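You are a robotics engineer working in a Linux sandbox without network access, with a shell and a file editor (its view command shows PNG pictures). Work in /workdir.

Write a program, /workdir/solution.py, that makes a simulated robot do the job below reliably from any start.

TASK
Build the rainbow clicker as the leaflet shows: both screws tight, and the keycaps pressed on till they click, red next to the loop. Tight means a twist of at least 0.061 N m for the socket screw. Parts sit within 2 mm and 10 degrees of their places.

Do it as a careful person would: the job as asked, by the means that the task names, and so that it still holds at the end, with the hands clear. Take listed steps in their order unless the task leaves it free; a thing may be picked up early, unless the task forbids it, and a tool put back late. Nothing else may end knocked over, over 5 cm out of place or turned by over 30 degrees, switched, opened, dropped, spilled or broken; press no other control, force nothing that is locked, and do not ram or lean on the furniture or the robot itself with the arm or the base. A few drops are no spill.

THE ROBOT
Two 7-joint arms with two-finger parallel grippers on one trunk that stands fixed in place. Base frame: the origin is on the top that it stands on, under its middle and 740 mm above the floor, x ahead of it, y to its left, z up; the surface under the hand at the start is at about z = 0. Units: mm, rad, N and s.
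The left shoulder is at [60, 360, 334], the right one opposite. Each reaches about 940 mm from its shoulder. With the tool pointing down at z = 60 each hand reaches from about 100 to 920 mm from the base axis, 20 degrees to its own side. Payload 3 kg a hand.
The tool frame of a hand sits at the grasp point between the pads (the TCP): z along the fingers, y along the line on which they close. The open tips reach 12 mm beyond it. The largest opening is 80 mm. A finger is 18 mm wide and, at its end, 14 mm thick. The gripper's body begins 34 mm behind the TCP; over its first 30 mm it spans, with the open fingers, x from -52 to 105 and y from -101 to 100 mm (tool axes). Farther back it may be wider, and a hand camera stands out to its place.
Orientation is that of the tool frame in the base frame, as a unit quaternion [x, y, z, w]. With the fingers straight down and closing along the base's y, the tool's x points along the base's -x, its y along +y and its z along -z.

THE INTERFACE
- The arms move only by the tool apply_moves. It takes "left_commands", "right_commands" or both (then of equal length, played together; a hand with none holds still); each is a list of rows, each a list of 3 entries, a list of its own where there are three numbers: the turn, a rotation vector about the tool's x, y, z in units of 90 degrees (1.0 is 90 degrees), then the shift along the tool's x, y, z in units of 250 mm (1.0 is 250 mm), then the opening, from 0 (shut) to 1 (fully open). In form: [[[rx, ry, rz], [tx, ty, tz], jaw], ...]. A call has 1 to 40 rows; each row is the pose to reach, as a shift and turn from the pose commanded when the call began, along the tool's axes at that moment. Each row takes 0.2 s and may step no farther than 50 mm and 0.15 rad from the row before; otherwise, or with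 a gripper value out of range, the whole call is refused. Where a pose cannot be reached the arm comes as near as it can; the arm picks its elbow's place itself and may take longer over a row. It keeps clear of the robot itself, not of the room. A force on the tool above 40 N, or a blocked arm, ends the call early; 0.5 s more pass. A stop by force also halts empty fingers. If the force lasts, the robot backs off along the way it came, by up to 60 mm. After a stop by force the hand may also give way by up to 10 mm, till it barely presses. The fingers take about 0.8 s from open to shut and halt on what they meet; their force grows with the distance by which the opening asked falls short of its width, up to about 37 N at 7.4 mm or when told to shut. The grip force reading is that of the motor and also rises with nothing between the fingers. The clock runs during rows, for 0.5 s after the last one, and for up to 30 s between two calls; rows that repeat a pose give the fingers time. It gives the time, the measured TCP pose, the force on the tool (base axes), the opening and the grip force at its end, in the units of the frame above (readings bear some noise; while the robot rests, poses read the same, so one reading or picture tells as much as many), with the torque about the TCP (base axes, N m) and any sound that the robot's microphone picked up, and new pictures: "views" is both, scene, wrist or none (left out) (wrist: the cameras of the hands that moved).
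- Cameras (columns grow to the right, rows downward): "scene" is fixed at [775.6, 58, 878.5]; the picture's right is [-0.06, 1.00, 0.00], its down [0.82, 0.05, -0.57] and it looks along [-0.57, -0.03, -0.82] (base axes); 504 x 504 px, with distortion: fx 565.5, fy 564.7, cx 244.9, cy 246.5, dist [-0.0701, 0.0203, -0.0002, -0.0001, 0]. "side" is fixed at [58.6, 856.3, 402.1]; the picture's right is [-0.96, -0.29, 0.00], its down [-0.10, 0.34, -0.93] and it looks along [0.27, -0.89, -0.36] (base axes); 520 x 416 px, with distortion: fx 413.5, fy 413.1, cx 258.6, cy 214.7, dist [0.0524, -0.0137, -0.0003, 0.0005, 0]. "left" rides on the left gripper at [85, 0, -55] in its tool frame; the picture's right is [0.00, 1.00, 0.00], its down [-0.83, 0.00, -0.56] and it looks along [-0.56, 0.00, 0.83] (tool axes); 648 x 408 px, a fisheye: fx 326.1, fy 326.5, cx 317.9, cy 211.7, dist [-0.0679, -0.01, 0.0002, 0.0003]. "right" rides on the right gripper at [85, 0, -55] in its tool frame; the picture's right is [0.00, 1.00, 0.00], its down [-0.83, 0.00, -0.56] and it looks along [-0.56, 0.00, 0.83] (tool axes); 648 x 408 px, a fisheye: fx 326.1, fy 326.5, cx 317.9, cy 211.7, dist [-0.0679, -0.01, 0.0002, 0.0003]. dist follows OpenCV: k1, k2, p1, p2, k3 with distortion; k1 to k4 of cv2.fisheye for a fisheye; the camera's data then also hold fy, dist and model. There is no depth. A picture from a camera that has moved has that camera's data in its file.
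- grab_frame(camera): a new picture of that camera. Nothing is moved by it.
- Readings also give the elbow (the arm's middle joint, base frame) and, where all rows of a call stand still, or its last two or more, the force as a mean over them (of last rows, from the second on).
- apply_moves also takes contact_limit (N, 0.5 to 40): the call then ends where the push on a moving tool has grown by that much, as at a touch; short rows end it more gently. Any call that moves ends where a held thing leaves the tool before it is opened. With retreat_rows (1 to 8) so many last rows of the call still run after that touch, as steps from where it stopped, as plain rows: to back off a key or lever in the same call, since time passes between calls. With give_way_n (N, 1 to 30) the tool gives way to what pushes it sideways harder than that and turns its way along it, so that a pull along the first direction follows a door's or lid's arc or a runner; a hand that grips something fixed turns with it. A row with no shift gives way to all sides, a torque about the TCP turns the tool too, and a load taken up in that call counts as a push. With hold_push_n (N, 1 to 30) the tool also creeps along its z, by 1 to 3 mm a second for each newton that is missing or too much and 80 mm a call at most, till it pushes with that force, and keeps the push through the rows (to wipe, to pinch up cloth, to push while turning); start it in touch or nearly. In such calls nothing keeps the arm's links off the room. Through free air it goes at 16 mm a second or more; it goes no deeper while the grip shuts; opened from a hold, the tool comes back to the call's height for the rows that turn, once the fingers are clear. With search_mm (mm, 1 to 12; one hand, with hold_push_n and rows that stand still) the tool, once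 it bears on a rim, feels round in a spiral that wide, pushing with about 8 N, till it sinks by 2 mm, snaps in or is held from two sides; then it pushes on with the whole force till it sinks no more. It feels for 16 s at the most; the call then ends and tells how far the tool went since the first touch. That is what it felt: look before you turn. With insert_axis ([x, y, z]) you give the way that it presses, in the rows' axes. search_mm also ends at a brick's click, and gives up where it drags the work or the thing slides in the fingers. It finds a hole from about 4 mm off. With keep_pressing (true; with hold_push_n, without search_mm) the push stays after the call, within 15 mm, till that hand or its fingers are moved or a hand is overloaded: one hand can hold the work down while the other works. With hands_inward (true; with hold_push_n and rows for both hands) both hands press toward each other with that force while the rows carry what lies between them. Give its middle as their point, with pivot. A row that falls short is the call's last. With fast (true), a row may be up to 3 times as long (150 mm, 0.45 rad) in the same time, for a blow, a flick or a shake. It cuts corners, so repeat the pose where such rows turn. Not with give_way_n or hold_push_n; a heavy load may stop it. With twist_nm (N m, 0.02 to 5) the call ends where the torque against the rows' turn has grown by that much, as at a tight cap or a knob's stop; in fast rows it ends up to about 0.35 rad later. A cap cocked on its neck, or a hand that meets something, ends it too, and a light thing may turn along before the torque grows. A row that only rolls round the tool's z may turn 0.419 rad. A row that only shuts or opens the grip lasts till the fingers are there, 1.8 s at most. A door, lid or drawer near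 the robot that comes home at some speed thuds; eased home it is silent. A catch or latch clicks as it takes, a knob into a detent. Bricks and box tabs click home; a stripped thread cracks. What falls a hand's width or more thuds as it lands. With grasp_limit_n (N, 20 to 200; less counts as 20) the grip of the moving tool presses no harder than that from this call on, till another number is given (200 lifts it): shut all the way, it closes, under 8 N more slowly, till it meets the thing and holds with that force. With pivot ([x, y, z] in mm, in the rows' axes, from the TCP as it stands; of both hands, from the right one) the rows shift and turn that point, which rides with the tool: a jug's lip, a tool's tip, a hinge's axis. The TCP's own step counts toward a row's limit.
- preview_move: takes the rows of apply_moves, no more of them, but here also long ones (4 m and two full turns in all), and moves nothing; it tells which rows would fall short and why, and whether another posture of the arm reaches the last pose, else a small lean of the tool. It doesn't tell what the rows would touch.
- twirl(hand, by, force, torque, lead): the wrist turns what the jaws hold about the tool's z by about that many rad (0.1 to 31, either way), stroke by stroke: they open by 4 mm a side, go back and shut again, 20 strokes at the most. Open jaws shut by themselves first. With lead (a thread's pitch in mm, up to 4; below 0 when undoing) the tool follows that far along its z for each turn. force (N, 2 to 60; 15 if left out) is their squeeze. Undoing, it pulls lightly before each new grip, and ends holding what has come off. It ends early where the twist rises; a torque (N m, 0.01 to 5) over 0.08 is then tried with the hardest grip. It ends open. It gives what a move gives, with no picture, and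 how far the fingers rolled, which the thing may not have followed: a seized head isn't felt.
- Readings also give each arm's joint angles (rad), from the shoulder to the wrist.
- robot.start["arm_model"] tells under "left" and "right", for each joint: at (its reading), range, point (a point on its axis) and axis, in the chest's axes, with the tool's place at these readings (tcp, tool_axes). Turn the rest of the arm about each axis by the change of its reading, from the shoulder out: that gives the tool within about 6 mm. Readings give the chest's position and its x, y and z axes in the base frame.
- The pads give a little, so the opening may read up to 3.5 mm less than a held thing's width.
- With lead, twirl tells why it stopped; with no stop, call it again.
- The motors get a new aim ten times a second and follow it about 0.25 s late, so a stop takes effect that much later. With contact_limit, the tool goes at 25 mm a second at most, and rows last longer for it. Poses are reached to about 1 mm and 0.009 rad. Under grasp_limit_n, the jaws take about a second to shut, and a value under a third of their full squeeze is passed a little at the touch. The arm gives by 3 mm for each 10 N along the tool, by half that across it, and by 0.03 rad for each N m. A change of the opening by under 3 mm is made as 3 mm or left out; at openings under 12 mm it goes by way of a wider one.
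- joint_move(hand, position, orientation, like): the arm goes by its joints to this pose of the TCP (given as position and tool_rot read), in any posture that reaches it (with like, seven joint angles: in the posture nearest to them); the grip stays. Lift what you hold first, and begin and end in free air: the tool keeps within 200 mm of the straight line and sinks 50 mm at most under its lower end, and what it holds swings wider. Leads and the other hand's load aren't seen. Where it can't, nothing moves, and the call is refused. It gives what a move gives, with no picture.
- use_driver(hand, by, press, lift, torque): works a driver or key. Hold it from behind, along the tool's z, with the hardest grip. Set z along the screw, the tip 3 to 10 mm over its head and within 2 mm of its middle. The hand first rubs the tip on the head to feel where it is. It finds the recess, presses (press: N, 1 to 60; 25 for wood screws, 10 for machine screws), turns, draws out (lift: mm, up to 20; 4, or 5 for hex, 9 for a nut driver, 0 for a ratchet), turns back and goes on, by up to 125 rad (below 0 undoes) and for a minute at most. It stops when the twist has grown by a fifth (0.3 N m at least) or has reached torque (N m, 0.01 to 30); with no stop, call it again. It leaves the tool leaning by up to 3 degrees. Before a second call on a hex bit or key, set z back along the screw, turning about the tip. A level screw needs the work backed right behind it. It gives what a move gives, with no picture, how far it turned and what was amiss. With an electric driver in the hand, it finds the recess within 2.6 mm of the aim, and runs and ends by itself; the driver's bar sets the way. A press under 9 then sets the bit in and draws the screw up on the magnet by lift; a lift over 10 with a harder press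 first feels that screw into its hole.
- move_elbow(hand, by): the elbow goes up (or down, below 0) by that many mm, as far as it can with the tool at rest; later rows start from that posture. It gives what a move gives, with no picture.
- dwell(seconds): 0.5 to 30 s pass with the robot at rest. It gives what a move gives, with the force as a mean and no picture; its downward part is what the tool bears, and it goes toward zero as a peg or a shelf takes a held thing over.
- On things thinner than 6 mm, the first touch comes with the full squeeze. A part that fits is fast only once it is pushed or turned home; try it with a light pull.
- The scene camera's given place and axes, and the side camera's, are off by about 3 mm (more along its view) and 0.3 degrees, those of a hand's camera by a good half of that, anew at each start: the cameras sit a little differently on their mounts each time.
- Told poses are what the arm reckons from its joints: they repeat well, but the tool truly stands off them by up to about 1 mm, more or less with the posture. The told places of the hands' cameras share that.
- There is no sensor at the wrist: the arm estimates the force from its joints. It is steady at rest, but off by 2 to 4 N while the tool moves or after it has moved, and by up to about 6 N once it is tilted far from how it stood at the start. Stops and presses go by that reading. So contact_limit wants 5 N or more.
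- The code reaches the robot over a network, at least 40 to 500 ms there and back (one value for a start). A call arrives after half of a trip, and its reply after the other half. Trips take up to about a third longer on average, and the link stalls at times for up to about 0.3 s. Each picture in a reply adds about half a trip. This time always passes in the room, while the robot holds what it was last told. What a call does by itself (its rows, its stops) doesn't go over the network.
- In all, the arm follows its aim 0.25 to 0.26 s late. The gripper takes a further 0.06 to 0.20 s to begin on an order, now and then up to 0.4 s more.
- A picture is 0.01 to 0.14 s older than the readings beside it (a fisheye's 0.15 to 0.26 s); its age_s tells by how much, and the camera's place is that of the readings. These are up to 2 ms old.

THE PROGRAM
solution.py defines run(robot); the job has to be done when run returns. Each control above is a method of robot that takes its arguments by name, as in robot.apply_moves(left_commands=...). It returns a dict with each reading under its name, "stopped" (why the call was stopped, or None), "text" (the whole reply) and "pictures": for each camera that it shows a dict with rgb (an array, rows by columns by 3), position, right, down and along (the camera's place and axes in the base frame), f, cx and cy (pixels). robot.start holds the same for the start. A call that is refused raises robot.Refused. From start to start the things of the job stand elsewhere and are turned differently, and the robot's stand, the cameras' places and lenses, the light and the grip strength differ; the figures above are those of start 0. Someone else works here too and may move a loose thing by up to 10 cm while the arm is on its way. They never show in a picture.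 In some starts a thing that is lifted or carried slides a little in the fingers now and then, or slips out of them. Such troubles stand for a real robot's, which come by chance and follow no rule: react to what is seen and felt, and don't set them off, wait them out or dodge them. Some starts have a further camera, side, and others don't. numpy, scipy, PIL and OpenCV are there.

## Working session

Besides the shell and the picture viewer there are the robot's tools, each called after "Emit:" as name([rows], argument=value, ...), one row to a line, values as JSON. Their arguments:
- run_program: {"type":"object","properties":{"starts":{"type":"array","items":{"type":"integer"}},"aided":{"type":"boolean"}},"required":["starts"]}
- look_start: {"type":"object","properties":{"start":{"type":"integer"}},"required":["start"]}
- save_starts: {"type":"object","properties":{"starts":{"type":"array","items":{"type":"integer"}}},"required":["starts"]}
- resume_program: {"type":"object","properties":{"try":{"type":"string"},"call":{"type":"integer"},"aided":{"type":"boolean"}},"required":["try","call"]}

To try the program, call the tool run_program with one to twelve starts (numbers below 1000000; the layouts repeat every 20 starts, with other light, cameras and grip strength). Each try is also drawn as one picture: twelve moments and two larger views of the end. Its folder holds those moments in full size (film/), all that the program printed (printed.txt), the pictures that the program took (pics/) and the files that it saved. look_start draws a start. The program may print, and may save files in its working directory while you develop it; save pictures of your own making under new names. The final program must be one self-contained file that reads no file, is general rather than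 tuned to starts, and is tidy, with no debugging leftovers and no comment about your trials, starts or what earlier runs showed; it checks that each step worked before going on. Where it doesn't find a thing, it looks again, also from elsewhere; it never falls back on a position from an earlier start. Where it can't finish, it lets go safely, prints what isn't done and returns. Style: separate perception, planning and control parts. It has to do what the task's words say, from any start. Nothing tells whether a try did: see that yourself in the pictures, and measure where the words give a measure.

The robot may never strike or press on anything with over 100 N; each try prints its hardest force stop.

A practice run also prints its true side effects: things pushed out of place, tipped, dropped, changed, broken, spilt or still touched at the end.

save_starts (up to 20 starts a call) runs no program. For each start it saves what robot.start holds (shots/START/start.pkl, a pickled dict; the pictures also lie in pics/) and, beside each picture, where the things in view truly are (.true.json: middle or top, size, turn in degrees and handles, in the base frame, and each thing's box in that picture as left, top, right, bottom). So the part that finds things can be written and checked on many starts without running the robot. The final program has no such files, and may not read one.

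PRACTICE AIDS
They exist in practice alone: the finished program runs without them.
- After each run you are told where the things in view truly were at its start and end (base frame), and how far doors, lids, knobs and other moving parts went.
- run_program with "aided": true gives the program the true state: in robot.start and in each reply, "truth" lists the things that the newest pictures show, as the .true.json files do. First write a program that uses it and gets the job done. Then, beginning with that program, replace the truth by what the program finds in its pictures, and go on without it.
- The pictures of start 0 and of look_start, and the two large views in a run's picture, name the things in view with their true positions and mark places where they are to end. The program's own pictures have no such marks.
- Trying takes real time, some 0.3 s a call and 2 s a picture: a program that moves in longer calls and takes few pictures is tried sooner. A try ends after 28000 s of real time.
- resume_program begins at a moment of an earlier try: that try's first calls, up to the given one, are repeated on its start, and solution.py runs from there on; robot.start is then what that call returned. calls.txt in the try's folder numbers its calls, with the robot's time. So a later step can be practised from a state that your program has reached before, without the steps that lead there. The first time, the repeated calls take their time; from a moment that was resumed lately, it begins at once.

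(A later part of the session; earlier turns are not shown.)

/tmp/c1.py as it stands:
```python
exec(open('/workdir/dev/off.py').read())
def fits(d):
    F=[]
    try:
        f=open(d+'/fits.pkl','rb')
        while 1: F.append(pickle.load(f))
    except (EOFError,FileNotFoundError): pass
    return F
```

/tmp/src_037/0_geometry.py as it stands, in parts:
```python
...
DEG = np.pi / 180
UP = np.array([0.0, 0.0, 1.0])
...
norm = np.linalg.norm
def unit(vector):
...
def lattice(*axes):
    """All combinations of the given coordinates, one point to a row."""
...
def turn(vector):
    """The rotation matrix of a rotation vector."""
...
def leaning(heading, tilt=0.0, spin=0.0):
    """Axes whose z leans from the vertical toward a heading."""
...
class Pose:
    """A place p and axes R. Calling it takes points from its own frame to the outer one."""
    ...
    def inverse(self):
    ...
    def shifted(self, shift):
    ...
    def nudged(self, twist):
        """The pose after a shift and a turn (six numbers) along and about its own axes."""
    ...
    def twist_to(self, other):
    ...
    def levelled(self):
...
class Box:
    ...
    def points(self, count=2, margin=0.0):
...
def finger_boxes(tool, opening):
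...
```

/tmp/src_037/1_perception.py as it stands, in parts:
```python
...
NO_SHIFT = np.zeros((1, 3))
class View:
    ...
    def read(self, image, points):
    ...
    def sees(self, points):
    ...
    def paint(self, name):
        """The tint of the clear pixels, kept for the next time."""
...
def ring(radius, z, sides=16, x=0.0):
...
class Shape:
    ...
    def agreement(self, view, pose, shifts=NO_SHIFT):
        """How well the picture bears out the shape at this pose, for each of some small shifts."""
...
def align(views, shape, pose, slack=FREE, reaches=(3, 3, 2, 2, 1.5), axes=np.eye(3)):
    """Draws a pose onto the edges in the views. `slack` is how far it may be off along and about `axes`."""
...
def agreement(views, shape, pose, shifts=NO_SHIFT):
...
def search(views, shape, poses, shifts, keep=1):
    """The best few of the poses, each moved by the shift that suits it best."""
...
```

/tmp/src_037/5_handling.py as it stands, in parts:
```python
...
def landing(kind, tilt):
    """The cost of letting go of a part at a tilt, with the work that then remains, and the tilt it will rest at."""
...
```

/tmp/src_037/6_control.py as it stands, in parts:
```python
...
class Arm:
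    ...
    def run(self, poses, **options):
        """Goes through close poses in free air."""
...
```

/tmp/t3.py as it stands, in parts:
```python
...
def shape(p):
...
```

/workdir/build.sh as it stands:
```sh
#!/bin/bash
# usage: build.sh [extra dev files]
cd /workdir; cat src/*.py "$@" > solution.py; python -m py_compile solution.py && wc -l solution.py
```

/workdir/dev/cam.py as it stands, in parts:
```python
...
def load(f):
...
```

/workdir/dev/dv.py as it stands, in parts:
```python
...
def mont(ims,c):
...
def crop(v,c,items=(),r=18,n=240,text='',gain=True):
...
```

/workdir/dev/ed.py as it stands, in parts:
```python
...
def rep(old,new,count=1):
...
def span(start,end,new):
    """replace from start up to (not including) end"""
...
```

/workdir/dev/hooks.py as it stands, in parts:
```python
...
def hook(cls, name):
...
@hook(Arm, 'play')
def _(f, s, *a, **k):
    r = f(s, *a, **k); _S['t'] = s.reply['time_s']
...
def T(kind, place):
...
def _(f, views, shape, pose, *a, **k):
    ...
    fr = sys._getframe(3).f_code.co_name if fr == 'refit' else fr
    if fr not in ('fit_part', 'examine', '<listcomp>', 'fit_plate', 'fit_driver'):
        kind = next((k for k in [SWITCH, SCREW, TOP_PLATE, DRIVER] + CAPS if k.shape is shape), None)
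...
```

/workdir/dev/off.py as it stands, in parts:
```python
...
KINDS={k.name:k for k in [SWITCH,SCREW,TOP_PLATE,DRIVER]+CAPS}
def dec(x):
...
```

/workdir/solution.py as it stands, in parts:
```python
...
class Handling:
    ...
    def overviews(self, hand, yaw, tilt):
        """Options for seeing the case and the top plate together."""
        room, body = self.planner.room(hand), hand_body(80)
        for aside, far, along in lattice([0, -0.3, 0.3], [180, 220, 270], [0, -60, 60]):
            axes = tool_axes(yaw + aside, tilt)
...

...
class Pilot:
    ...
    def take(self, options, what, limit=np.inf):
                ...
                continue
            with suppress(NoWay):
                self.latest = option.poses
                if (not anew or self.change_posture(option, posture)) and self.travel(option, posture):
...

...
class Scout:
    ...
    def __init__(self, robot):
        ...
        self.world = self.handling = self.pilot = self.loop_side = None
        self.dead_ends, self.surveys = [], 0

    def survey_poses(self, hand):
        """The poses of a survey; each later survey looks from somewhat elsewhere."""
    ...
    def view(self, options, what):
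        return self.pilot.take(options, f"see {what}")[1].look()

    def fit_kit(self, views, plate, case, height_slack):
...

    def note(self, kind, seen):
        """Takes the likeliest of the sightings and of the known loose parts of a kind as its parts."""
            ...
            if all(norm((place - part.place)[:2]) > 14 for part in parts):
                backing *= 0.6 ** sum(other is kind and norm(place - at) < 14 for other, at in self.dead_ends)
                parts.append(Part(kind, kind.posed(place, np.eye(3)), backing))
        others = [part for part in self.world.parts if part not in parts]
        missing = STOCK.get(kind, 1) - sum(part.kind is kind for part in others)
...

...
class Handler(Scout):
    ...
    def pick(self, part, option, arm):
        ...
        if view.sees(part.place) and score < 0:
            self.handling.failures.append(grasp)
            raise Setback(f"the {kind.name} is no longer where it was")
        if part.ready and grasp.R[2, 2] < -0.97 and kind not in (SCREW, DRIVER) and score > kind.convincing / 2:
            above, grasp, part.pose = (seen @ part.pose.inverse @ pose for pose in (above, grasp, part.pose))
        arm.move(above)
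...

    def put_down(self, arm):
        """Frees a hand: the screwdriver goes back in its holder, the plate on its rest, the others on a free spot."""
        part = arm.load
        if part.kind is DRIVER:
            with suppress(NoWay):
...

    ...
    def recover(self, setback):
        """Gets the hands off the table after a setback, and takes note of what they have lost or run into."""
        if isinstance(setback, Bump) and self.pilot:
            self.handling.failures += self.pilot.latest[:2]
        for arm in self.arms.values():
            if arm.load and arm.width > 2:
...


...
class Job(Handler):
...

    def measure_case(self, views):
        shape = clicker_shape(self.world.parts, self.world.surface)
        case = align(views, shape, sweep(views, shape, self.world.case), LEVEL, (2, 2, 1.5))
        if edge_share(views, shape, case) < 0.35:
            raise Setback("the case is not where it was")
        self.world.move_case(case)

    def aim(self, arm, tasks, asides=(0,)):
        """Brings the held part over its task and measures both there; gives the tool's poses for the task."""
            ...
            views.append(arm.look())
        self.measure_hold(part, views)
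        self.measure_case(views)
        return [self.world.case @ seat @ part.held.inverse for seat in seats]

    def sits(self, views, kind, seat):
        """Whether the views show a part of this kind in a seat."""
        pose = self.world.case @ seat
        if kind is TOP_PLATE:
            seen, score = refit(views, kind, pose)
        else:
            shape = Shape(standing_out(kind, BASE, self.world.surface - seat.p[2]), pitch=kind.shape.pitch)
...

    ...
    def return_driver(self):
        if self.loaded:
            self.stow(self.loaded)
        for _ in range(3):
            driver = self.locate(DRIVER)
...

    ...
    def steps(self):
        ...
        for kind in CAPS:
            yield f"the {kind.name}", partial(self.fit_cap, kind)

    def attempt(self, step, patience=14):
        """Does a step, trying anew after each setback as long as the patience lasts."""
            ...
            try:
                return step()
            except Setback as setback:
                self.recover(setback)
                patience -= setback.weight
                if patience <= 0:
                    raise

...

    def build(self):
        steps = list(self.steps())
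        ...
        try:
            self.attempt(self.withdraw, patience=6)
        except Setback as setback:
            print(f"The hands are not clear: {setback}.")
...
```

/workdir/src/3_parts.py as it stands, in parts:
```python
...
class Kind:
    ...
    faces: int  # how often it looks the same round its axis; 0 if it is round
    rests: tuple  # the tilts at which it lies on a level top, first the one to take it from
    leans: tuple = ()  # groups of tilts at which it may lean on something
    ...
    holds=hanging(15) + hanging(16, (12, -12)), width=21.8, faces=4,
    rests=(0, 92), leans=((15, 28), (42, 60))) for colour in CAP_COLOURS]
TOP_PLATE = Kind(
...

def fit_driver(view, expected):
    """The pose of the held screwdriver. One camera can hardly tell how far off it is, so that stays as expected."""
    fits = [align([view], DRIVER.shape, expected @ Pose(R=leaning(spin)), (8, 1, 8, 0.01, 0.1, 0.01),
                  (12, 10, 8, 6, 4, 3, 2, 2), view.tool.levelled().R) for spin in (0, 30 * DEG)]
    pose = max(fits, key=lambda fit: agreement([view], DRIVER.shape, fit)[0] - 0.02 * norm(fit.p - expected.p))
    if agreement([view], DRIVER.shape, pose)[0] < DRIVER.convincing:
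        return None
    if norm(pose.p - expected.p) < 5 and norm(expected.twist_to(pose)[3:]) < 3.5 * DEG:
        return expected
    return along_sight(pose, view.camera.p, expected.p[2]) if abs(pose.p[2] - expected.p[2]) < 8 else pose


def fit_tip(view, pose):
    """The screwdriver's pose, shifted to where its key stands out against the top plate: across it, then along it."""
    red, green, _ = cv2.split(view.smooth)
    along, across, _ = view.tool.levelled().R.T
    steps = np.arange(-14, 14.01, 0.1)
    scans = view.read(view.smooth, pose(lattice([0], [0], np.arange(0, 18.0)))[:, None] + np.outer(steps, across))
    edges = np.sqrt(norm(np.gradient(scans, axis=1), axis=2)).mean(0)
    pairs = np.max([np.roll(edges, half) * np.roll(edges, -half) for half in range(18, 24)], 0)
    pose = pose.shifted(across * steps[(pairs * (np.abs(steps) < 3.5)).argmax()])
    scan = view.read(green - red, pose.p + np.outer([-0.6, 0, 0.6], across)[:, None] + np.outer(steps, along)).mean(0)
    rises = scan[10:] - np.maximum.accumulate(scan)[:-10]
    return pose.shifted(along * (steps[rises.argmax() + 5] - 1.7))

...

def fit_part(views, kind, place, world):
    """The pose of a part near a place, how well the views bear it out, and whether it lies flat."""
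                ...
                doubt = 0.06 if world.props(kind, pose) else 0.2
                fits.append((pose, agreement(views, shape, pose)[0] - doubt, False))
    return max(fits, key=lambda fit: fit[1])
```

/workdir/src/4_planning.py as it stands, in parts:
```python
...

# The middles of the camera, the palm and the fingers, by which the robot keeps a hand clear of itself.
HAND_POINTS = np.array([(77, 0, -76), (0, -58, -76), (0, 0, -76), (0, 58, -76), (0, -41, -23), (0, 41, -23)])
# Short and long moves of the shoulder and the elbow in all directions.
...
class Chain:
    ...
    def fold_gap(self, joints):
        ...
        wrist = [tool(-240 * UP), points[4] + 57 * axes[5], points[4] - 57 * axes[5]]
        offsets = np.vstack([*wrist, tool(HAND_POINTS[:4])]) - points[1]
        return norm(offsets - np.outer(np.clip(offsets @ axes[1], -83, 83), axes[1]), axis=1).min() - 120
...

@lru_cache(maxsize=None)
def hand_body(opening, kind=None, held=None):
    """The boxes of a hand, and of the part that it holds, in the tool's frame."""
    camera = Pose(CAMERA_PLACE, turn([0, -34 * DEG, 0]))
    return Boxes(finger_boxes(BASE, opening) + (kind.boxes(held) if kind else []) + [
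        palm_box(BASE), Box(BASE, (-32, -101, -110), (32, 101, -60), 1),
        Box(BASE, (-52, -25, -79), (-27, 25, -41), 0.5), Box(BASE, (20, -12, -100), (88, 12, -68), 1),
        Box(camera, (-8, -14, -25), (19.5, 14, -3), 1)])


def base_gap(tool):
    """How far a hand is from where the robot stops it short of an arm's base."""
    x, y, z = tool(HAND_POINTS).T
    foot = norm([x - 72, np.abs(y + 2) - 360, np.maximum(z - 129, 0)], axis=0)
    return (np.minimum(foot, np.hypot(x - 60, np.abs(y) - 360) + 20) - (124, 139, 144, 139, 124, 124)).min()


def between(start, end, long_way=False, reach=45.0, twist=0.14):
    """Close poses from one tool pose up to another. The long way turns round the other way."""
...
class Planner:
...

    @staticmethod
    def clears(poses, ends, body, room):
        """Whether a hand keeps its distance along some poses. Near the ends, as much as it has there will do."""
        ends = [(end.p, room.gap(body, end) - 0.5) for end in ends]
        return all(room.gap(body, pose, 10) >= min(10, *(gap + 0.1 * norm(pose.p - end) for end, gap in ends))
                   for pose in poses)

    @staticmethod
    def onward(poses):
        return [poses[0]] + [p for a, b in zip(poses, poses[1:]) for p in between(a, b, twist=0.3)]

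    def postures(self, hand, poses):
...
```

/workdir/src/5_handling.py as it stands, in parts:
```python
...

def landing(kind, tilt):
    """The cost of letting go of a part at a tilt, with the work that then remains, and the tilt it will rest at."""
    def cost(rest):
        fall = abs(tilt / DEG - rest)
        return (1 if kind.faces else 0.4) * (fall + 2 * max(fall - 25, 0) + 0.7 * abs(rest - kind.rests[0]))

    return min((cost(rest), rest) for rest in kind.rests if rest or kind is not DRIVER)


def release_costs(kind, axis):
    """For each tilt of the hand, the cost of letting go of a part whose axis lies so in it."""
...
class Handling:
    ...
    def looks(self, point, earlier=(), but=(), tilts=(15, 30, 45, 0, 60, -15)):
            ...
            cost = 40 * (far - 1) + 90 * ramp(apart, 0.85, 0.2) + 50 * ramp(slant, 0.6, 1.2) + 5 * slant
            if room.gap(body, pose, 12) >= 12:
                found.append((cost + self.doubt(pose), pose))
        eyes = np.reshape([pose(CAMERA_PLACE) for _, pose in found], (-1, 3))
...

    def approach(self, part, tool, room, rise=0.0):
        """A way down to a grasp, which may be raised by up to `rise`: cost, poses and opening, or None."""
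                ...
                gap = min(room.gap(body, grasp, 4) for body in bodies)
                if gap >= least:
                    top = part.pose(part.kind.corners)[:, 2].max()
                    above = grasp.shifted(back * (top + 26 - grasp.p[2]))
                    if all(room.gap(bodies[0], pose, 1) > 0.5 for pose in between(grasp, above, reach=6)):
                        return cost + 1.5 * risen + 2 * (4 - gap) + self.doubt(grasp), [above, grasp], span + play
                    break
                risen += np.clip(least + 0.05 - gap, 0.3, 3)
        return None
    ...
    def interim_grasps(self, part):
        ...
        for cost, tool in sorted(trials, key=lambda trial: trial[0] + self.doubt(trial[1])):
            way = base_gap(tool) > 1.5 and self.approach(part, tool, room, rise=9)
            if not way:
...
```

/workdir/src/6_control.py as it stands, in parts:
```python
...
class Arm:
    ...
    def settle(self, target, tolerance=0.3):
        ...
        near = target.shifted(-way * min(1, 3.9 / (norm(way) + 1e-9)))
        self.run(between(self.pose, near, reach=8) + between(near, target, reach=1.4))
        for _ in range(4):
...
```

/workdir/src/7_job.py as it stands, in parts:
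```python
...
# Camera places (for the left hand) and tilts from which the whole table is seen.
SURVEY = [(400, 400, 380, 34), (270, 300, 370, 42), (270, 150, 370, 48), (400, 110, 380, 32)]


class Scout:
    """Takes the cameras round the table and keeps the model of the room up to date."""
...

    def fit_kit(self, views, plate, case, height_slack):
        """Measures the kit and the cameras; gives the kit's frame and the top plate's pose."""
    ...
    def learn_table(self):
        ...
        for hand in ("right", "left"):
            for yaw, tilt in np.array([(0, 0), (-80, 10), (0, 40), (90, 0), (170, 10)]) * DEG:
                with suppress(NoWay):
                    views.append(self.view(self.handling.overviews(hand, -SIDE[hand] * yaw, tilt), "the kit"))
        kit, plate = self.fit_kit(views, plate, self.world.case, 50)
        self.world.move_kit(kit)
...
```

View /workdir/pics/a.png

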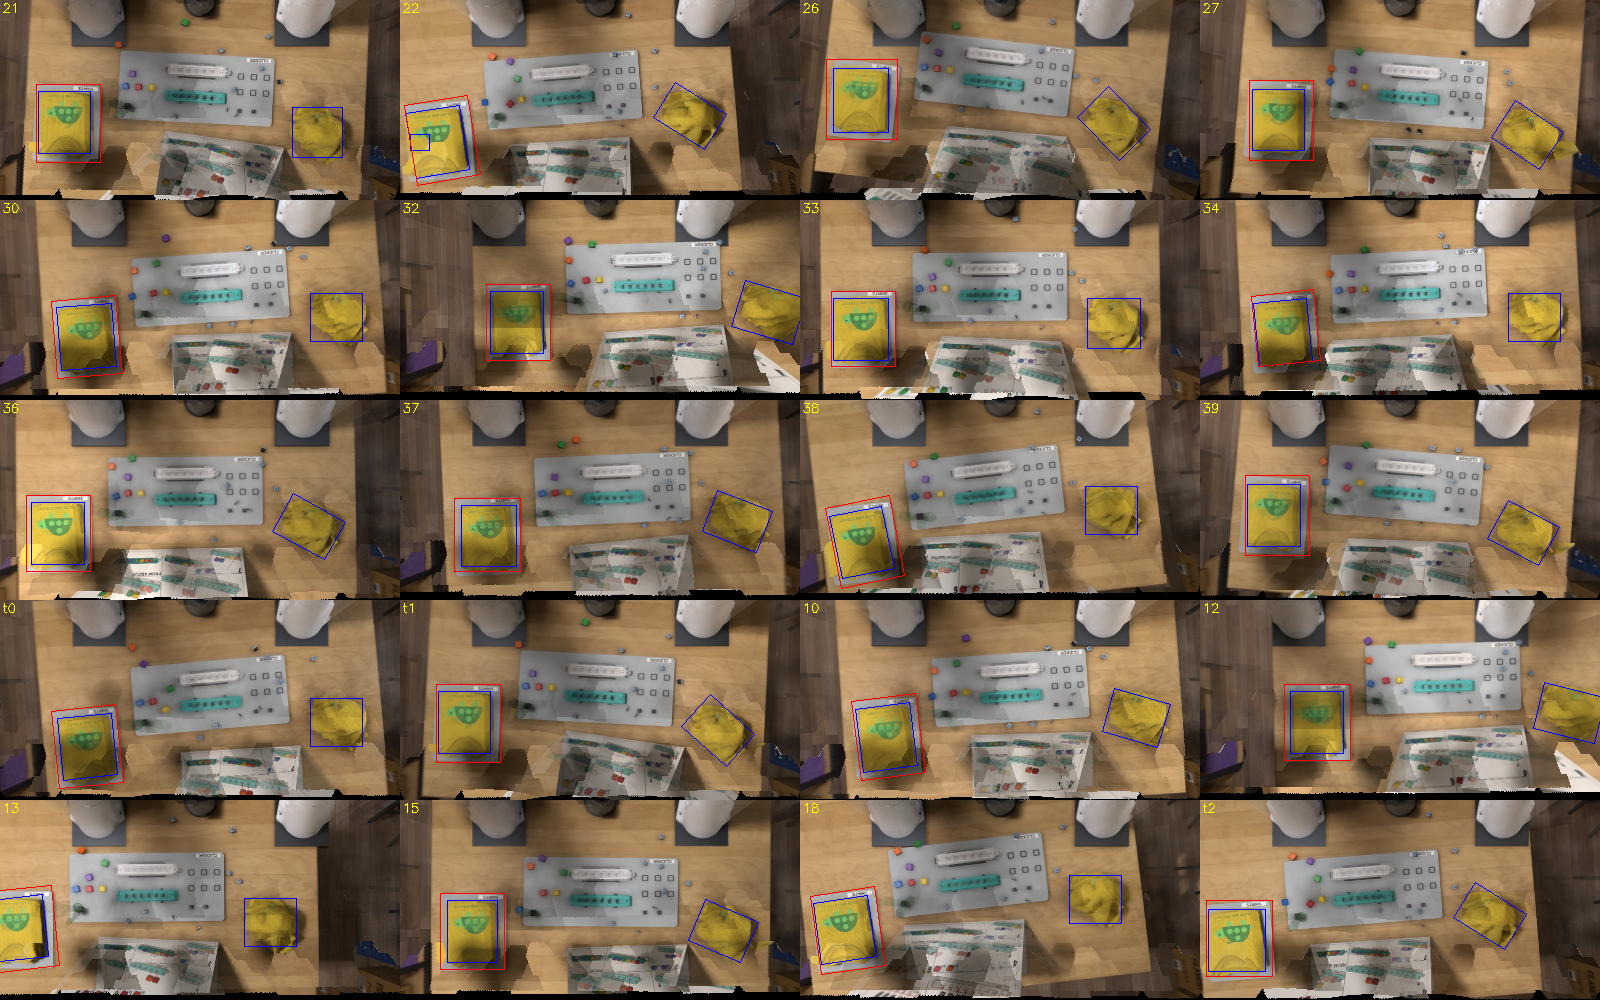

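```bash
cd /workdir && python - <<'E'
import sys; sys.path.insert(0,'dev')
from ed import *
rep("    rests=(0, 92), leans=((15, 28), (42, 60)))","    rests=(0, 92, 180), leans=((15, 28), (42, 60)))")
rep('''def fit_part(views, kind, place, world):''','''def right_way_up(views, kind, pose):
    """A keycap's pose or, where the dark socket of its underside shows on the other face, that turned over."""
    doubt = 0.0
    for view, (height, outward) in itertools.product(views, ((0, -1), (2 * kind.middle[2], 1))):
        facing = outward * unit(pose.inverse(view.camera.p) - UP * height)[2]
        if facing > 0.25 and view.sees(pose(UP * height)):
            middle, face = (view.read(view.smooth, pose(ring(radius, height))).max(1) for radius in (1, 5.5))
            doubt += facing * outward * (1 if middle.min() < 0.8 * np.median(face) else -1)
    return kind.posed(pose(kind.middle), pose.R @ turn([np.pi, 0, 0])) if doubt > 0 else pose


def fit_part(views, kind, place, world):''')
rep('''                fits.append((pose, agreement(views, shape, pose)[0] - doubt, False))
    return max(fits, key=lambda fit: fit[1])
''','''                fits.append((pose, agreement(views, shape, pose)[0] - doubt, False))
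    pose, score, flat = max(fits, key=lambda fit: fit[1])
    return right_way_up(views, kind, pose) if kind in CAPS else pose, score, flat
''')
span('def fit_driver(view, expected):','def fit_tip(view, pose):','''def fit_driver(view, expected):
    """The pose of the held screwdriver. One camera can hardly tell how far off it is, so that stays as expected."""
    def best_near(starts):
        fits = [align([view], DRIVER.shape, start @ Pose(R=leaning(spin)), (8, 1, 8, 0.01, 0.1, 0.01),
                      (12, 10, 8, 6, 4, 3, 2, 2), view.tool.levelled().R) for start in starts for spin in (0, 30 * DEG)]
        return max(fits, key=lambda fit: score(fit) - min(0.1, 0.02 * norm(fit.p - expected.p)))

    def score(fit):
        return agreement([view], DRIVER.shape, fit)[0]

    pose = best_near([expected])
    if score(pose) < DRIVER.convincing + 0.1:
        slips = lattice([-7, 0, 7], [0], np.arange(-12, 25, 6), [0], np.arange(-0.9, 0.91, 0.1), [0])
        slid = [view.tool.nudged(slip) @ view.tool.inverse @ expected for slip in slips]
        pose = best_near([expected, *search([view], DRIVER.shape, slid, NO_SHIFT, keep=3)])
    if score(pose) < DRIVER.convincing:
        return None
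    if norm(pose.p - expected.p) < 5 and norm(expected.twist_to(pose)[3:]) < 3.5 * DEG:
        return expected
    near = abs(pose.p[2] - expected.p[2]) < 8 and norm(pose.p - expected.p) < 20
    return along_sight(pose, view.camera.p, expected.p[2]) if near else pose


''')
E
cat > /tmp/c5.py <<'E'
exec(open('/tmp/c1.py').read())
import re
d='runs/037_start38'
for m in (99,100,101):
    v=ld(d,m);h=v.d['held'];e=v.tool@Pose(h[1],h[2]);t=time.time();r=fit_driver(v,e)
    print(time.time()-t,r and (r(UP*52.6),r.tilt/DEG,agreement([v],DRIVER.shape,r),(v.tool.inverse@r).p),[(t['centre'],t['tilt']) for t in v.d['truth'] if 'driver' in t['name']])
# caps
n=0
for d in sorted(glob.glob('runs/037_*')+glob.glob('runs/030_*')):
    for l in open(d+'/log.txt'):
        m=re.search(r'fit (\w+ keycap) (\[[\d, ]+\]) \[([^\]]*)\] y([-\d.]+) t([-\d.]+).*TRUE.* t(\d+)',l)
        if not m: continue
        k=KINDS[m[1]];V=[ld(d,i) for i in eval(m[2])];p=np.array(m[3].split(),float)
        if float(m[5])==0: r=right_way_up(V,k,Pose(p,leaning(float(m[4])*DEG)))
        elif len(V)==2:
            w=dec(pickle.load(open(d+'/s13.pkl','rb'))['world']);c=min([np.array(t['centre']) for t in V[-1].d['truth'] if t['name']=='keycap'],key=lambda c:norm(c-p));r=fit_part(V,k,c,w)[0]
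        else: continue
        n+=1
        if float(m[5]) or r.tilt or int(m[6])>5: print(d[5:],m[1],m[2],m[5],round(r.tilt/DEG),'true',m[6])
print(n)
E
time python /tmp/c5.py
```

```text
0.675978422164917 (array([ 277.58, -172.33,   87.69]), np.float64(28.570283422425046), array([0.6]), array([-53.17,  -3.59,  99.17])) [([271.0, -172.0, 90.0], 27)]
0.6878156661987305 (array([ 425.3 , -293.32,  100.9 ]), np.float64(26.923493977978527), array([0.52]), array([-45.89,  -5.62,  97.7 ])) [([425.0, -294.0, 101.0], 27)]
0.6724269390106201 (array([ 424.31, -292.37,  101.25]), np.float64(26.88878760246741), array([0.52]), array([-45.49,  -5.67,  97.81])) [([424.0, -294.0, 101.0], 27)]
030_start0 purple keycap [139, 140] 22.0 21 true 20
030_start1 green keycap [164, 165] 0.0 180 true 0
030_start15 green keycap [139, 140] 0.0 0 true 0
030_start18 green keycap [209, 210] 30.0 30 true 29
030_start4 red keycap [106, 107] 0.0 0 true 0
030_start4 blue keycap [129, 130] 25.1 24 true 24
030_start8 orange keycap [167, 168] 39.0 25 true 31
030_start8 purple keycap [195, 196] 30.4 30 true 29
037_start22 blue keycap [124, 125] 37.2 37 true 35
037_start27 orange keycap [134, 135] 32.7 32 true 31
037_start27 blue keycap [154, 155] 24.5 26 true 23
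037_start30 blue keycap [141, 142] 25.6 25 true 28
037_start30 purple keycap [163, 164] 7.1 0 true 0
037_start39 green keycap [130, 131] 25.3 17 true 21
037_start39 green keycap [145, 146] 0.0 180 true 180
037_start39 green keycap [148, 149] 53.1 127 true 131
037_start39 green keycap [153, 154] 0.0 180 true 180
037_start39 green keycap [158, 159] 0.0 180 true 180
037_start39 green keycap [163, 164] 0.0 180 true 180
037_start39 blue keycap [167, 168] 28.1 27 true 26
037_start39 purple keycap [177, 178] 0.0 0 true 0
139
real	0m15.906s
user	0m15.763s
sys	0m0.285s
```

```bash
cd /workdir && cat > /tmp/c6.py <<'E'
exec(open('/tmp/c1.py').read())
ims=[]
for d,ns,p in (('runs/030_start1',(164,165),None),('runs/037_start39',(145,146,153,154),None)):
  for m in ns:
    v=ld(d,m);c=min([np.array(t['centre']) for t in v.d['truth'] if t['name']=='keycap'],key=lambda c:-v.read(v.paint('green'),c));ims.append(crop(v,c,text=str(m)))
    print(m,[v.read(v.smooth,c+ring(r,6.5)).max(1).round()[::3] for r in (1,5.5)])
mont(ims,6)
E
python /tmp/c6.py
```

```text
164 [array([0., 0., 0., 0., 0., 0.], dtype=float32), array([0., 0., 0., 0., 0., 0.], dtype=float32)]
165 [array([42., 42., 43., 42., 42., 42.], dtype=float32), array([41., 42., 43., 42., 40., 42.], dtype=float32)]
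145 [array([24., 26., 31., 41., 33., 25.], dtype=float32), array([92., 92., 88., 88., 92., 93.], dtype=float32)]
146 [array([ 3.,  5., 15., 21., 16.,  4.], dtype=float32), array([64., 63., 63., 66., 64., 63.], dtype=float32)]
153 [array([101., 106., 107., 101.,  99., 101.], dtype=float32), array([153., 150., 153., 163., 164., 157.], dtype=float32)]
154 [array([40., 54., 44., 31., 23., 33.], dtype=float32), array([69., 71., 87., 87., 77., 72.], dtype=float32)]<string>:17: RuntimeWarning: divide by zero encountered in scalar divide
```

View /workdir/pics/a.png

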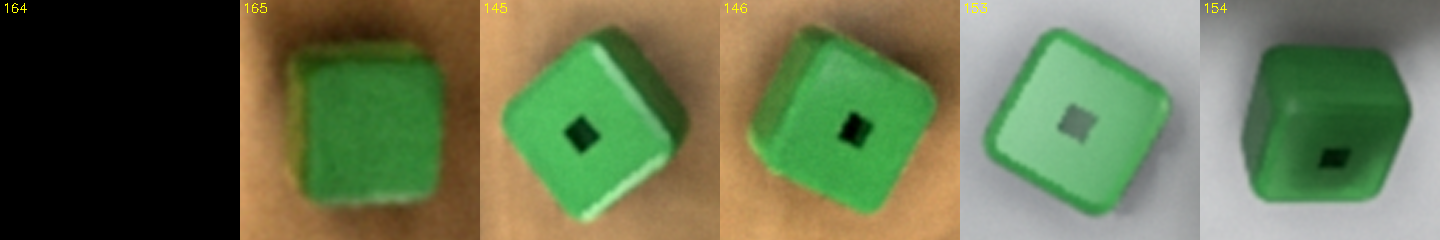

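```bash
cd /workdir && python - <<'E'
import sys; sys.path.insert(0,'dev')
from ed import *
rep("        if facing > 0.25 and view.sees(pose(UP * height)):\n","        if facing > 0.25 and view.sees(pose(UP * height)) and agreement([view], kind.shape, pose)[0] > 0.2:\n")
# base keep-out
span('def base_gap(tool):','def between(start','''@lru_cache(maxsize=None)
def hand_outline(opening):
    """The outermost points of the fingers, the camera, the palm and the block behind it."""
    return np.vstack([box.points() for box in finger_boxes(BASE, opening)] + [
        lattice([109], [-12, 0, 12], [-69]), lattice([96], [-12, 0, 12], [-50]),
        lattice([-11, 11], [-100, 100], [-38, -104]), lattice([-22, 22], np.linspace(-93, 93, 9), [-48, -104]),
        lattice([-52], [-18, 18], [-45, -100, -151])])


def base_gap(tool, opening=24):
    """How far a hand is from where the robot stops it short of an arm's base."""
    x, y, z = tool(hand_outline(round(opening))).T
    return (np.hypot(x - 65.7, np.abs(y) - 353.6) - np.interp(z, (22, 33, 146, 160, 200), (83, 97, 97, 88, 78))).min()


''')
rep('''# The middles of the camera, the palm and the fingers, by which the robot keeps a hand clear of itself.
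HAND_POINTS = np.array([(77, 0, -76), (0, -58, -76), (0, 0, -76), (0, 58, -76), (0, -41, -23), (0, 41, -23)])''','''# The middles of the camera and of the palm's ends and centre.
HAND_POINTS = np.array([(77, 0, -76), (0, -58, -76), (0, 0, -76), (0, 58, -76)])''')
rep("tool(HAND_POINTS[:4])","tool(HAND_POINTS)")
rep("            if room.gap(body, pose, 12) >= 12:\n","            if base_gap(pose, 80) > 4 and room.gap(body, pose, 12) >= 12:\n")
span('''                if gap >= least:
                    top =''','''                risen += np.clip''','''                if gap >= least:
                    above = self.hover(part, grasp, span + play)
                    if above and all(room.gap(bodies[0], pose, 1) > 0.5 for pose in between(grasp, above, reach=6)):
                        return cost + 1.5 * risen + 2 * (4 - gap) + self.doubt(grasp), [above, grasp], span + play
                    break
''')
rep('''    def approach(self, part, tool, room, rise=0.0):''','''    @staticmethod
    def hover(part, grasp, opening):
        """The pose from which a hand comes down to a grasp, aslant where an arm's base is in the way; or None."""
        back, top = unit(UP - grasp.R[:, 1] * grasp.R[2, 1]), part.pose(part.kind.corners)[:, 2].max()
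        for slant in (0, 15, 30):
            above = grasp.shifted(back * (top + 26 - grasp.p[2]) - slant * grasp.R[:, 2])
            if all(base_gap(pose, opening) > 2 for pose in [grasp, *between(grasp, above, reach=6)]):
                return above
        return None

    def approach(self, part, tool, room, rise=0.0):''')
rep("            way = base_gap(tool) > 1.5 and self.approach","            way = base_gap(tool) > 0 and self.approach")
span('def landing(kind, tilt):','def release_costs','''def landing(kind, tilt):
    """The cost of letting go of a part at a tilt, with the work that then remains, and the tilt it will rest at."""
    rests = kind.rests[kind is DRIVER:]
    fall, rest = min((abs(tilt / DEG - rest), rest) for rest in rests)
    return (1 if kind.faces else 0.4) * (fall + 2 * max(fall - 25, 0) + 120 * rests.index(rest)), rest


''')
rep('''    rests: tuple  # the tilts at which it lies on a level top, first the one to take it from''','''    rests: tuple  # the tilts at which it lies on a level top: the one to take it from, then each a regrasp farther''')
rep('''        self.run(between(self.pose, near, reach=8) + between(near, target, reach=1.4))''','''        self.run(between(self.pose, near, reach=5) + between(near, target, reach=1.4), contact_limit=22)''')
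E
grep -n "HAND_POINTS\|base_gap" src/*.py | cut -c1-150; time python dev/t_plan.py 6 10 13 & python dev/t_plan.py 0 1 12 18; wait
```

```text
src/4_planning.py:157:HAND_POINTS = np.array([(77, 0, -76), (0, -58, -76), (0, 0, -76), (0, 58, -76)])
src/4_planning.py:194:        offsets = np.vstack([*wrist, tool(HAND_POINTS)]) - points[1]
src/4_planning.py:281:def base_gap(tool, opening=24):
src/4_planning.py:348:        track = min(map(base_gap, poses)) > min(0, base_gap(poses[0])) - 1 and self.chains[hand].follow(poses, joints)
src/4_planning.py:370:        if min(map(base_gap, poses)) < 1.5:
src/5_handling.py:90:            if base_gap(pose, 80) > 4 and room.gap(body, pose, 12) >= 12:
src/5_handling.py:117:            if all(base_gap(pose, opening) > 2 for pose in [grasp, *between(grasp, above, reach=6)]):
src/5_handling.py:165:            way = base_gap(tool) > 0 and self.approach(part, tool, room, rise=9)
src/5_handling.py:268:            if all(base_gap(pose) > 2 and room.gap(body, pose) > 15 for pose in self.planner.onward(poses)):
6 l t0 c32 n4 c56 4s | l t0 c9 n4 c33 5s |
0 r t0 c0 n4 c33 5s | r t0 c3 n4 c36 2s | 
    switch[167. 190.]t100 c202 r t44 [-6. 14.  7.] 1s
1 l t0 c17 n4 c39 4s | l t0 c11 n4 c33 5s | 
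    switch[285. 281.]t123 c252 r t0 [-2.  0.  6.] 1s 
    keycap[ 155. -286.]t0 c259 l t44 [  0. -24.  13.] 1s
10 r t0 c2 n4 c33 6s | l t0 c6 n4 c33 3s | 
    switch[149. 259.]t123 c395 r t44 [-5. 14.  8.] 12s 
    switch[169. 309.]t0 c245 l t44 [ -3. -24.  11.] 2s
12 r t20 c0 n1 c134 1s | r t0 c0 n4 c33 3s | 
    switch[150. 413.]t0 c209 l t57 [-1.  0.  9.] 1s
13 r t0 c45 n4 c57 3s | l t38 c23 n2 c72 1s |
18 l t0 c21 n4 c33 2s | l t20 c13 n2 c75 4s | 
    keycap[ 180. -358.]t0 c200 r t48 [-2. 14. 11.] 1s 
    keycap[ 153. -288.]t34 c341 l t30 [-2. 24. 15.] 4s
real	0m56.019s
user	0m55.287s
sys	0m0.078s
```

```bash
cd /workdir && python - <<'E'
import sys; sys.path.insert(0,'dev')
from ed import *
span('    def measure_case(self, views):','    def aim(self','''    def measure_case(self, views):
        case = fit_case(views, clicker_shape(self.world.parts, self.world.surface), self.world.case)
        if case is None or apart(case, self.world.case) > 3:
            self.shaken = True
            raise Setback("the case is not where it was")
        self.world.move_case(case)

''')
rep("        self.dead_ends, self.surveys = [], 0\n","        self.dead_ends, self.surveys = [], 0\n        self.shaken = False  # whether the mat may have slid\n")
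rep('''    def note(self, kind, seen):''','''    def find_case_again(self):
        hand, views = self.pilot.active or "left", []
        for yaw, tilt in np.array([(0, 20), (-40, 0)]) * DEG:
            views.append(self.view(self.handling.overviews(hand, -SIDE[hand] * yaw, tilt), "the case"))
        case = fit_case(views, clicker_shape(self.world.parts, self.world.surface), self.world.case, span=45)
        if case is None:
            raise Lost("cannot find the case")
        self.world.move_case(case)
        self.shaken = False

    def trust(self, kind, place):
        """What is left of the trust in a place after the times that no such part was to be had there."""
        return 0.6 ** sum(other is kind and norm(place - at) < 20 for other, at in self.dead_ends)

    def note(self, kind, seen):''')
rep('''                backing *= 0.6 ** sum(other is kind and norm(place - at) < 14 for other, at in self.dead_ends)
                parts.append(Part(kind, kind.posed(place, np.eye(3)), backing))
''','''                parts.append(Part(kind, kind.posed(place, np.eye(3)), backing * self.trust(kind, place)))
''')
rep('''        return self.pilot.take(options, f"see {what}")[1].look()
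''','''        _, arm = self.pilot.take(options, f"see {what}")
        view = arm.look()
        if arm.load:
            view.cover(arm.load.kind.boxes(view.tool @ arm.load.held, 2))
        return view
''')
rep('''        room, body = self.planner.room(hand), hand_body(80)
        for aside, far, along in lattice([0, -0.3, 0.3], [180, 220, 270], [0, -60, 60]):''','''        loads = [(part.kind, part.held) for part in self.world.parts if part.held]
        room, body = self.planner.room(hand, litter=LITTER * len(loads)), hand_body(80, *sum(loads, ()))
        for aside, far, along in lattice([0, -0.3, 0.3], [180, 220, 270], [0, -60, 60]):''')
rep('''            self.handling.failures.append(grasp)
            raise Setback(f"missed the {kind.name}")''','''            self.handling.failures.append(grasp)
            part.backing = self.trust(kind, part.place)
            self.dead_ends.append((kind, part.place))
            raise Setback(f"missed the {kind.name}")''')
rep('''        pose = self.world.case @ seat
        if kind is TOP_PLATE:''','''        pose = self.world.case @ seat
        if kind is SCREW:
            return any(screw_shows(view, self.world.case, seat) for view in views)
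        if kind is TOP_PLATE:''')
rep('''            with suppress(NoWay):
                return self.stow(arm)''','''            with suppress(NoWay, BadHold):
                return self.stow(arm)''')
rep('''        if self.loaded:
            self.stow(self.loaded)
''','''        if self.loaded:
            self.put_down(self.loaded)
''')
rep('''        part = arm.load
        option, _ = self.pilot.take(tasks(arm.hand, part), f"bring''','''        part, hold = arm.load, arm.load.held
        option, _ = self.pilot.take(tasks(arm.hand, part), f"bring''')
rep('''        self.measure_hold(part, views)
        self.measure_case(views)
''','''        self.measure_hold(part, views)
        if norm(part.held.p - hold.p) > 20:
            raise BadHold(f"the {part.kind.name} has swung in the fingers")
        self.measure_case(views)
''')
rep('''        if isinstance(setback, Bump) and self.pilot:
            self.handling.failures += self.pilot.latest[:2]
''','''        if isinstance(setback, Bump) and self.loop_side:
            self.handling.failures += self.pilot.latest[:2]
            self.shaken = True
''')
rep('''            try:
                return step()
''','''            try:
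                if self.shaken:
                    self.find_case_again()
                return step()
''')
rep('''            yield f"the {kind.name}", partial(self.fit_cap, kind)
''','''            yield f"the {kind.name}", partial(self.fit_cap, kind)
        yield "checking that the screwdriver still stands", self.return_driver
''')
rep('''        except Setback as setback:
            print(f"The hands are not clear: {setback}.")
''','''        except Setback as setback:
            print(f"The hands are not parked: {setback}.")
            self.abandon()
''')
rep('''    def build(self):''','''    def abandon(self):
        """Lowers whatever is still held till it touches something, and lets go of it there."""
        arm = self.loaded
        if arm:
            lowest = min(arm.lowest, (arm.pose @ arm.load.held)(arm.load.kind.corners)[:, 2].min())
            arm.nudge(UP * (self.world.table - lowest), pace=15, contact_limit=7)
            self.let_go(arm, rise=80)

    def build(self):''')
rep('''        try:
            self.attempt(self.withdraw, patience=6)''','''        try:
            self.shaken = False
            self.attempt(self.withdraw, patience=6)''')
E
sed -i 's/^def _(f, s, \*a, \*\*k):$/def _(f, s, *a, **k):/' dev/hooks.py
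cat >> dev/hooks.py <<'E'
@hook(None, 'screw_shows')
def _(f, v, c, seat):
    r = f(v, c, seat); log('    screw_shows', f'v{v.n}', r, T(SCREW, c(seat.p + UP * 8.4))); return r
@hook(None, 'fit_case')
def _(f, views, shape, e, **k):
    r = f(views, shape, e, **k); log('    fit_case', f'v{views[-1].n}', r and (e.twist_to(r)[[0, 1, 5]] / [1, 1, DEG]), r and f'ag{agreement(views, shape, r)[0]:.2f} es{edge_share(views, shape, r):.2f}')
    if r: pickle.dump((views[-1].n, 'measure_case', shape.solids, shape.marks, shape.pitch, r.p, r.R), open('fits.pkl', 'ab'))
    return r
E
sed -i "s/'fit_plate', 'fit_driver')/'fit_plate', 'fit_driver', 'fit_case', 'best_near')/" dev/hooks.py; ./build.sh dev/hooks.py; python -c "import ast;ast.parse(open('solution.py').read())"; rm -rf runs/0[0-2]*/v*.pkl; df -h /workdir | tail -1
```

```text
2716 solution.py
/dev/vda        252G  7.9G   74G  10% /
```

```bash
cd /workdir && python - <<'E'
import sys; sys.path.insert(0,'dev')
from ed import *
span('    def find_case_again(self):','    def trust(self','''    def find_case_again(self):
        views = self.kit_views(self.pilot.active or "left", KIT_LOOKS[:3])
        case = views and fit_case(views, clicker_shape(self.world.parts, self.world.surface), self.world.case, span=45)
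        self.shaken = False
        if not case:
            raise Lost("cannot find the case")
        self.world.move_case(case)

''')
rep('''            for yaw, tilt in np.array([(0, 0), (-80, 10), (0, 40), (90, 0), (170, 10)]) * DEG:
                with suppress(NoWay):
                    views.append(self.view(self.handling.overviews(hand, -SIDE[hand] * yaw, tilt), "the kit"))
''','''            views += self.kit_views(hand, KIT_LOOKS)
''')
rep('''    def fit_kit(self, views''','''    def kit_views(self, hand, looks):
        views = []
        for yaw, tilt in looks:
            with suppress(NoWay):
                views.append(self.view(self.handling.overviews(hand, -SIDE[hand] * yaw, tilt), "the kit"))
        return views

    def fit_kit(self, views''')
rep('''(400, 110, 380, 32)]
''','''(400, 110, 380, 32)]
# The hand's yaws and tilts for seeing the case from all round.
KIT_LOOKS = np.array([(0, 0), (-80, 10), (0, 40), (90, 0), (170, 10)]) * DEG
''')
E
cat > /tmp/c7.py <<'E'
exec(open('/tmp/c1.py').read())
import resource
d='runs/037_start22';w=dec(pickle.load(open(d+'/s1.pkl','rb'))['world']);V=[ld(d,k) for k in (8,9,10)]
for off in ([30,10],[-26,0],[5,-40]):
    t=time.time();c=fit_case(V,case_shape(),w.case.nudged([*off,0,0,0,.04]),45);print(time.time()-t,c and apart(c,w.case),resource.getrusage(0).ru_maxrss/1e3)
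E
python /tmp/c7.py; ./build.sh dev/hooks.py
```

```text
5.0860209465026855 0.7324881905580949 438.444
4.856297254562378 0.6441420783026388 438.448
4.809182167053223 0.7325758892633707 438.452
2721 solution.py
```

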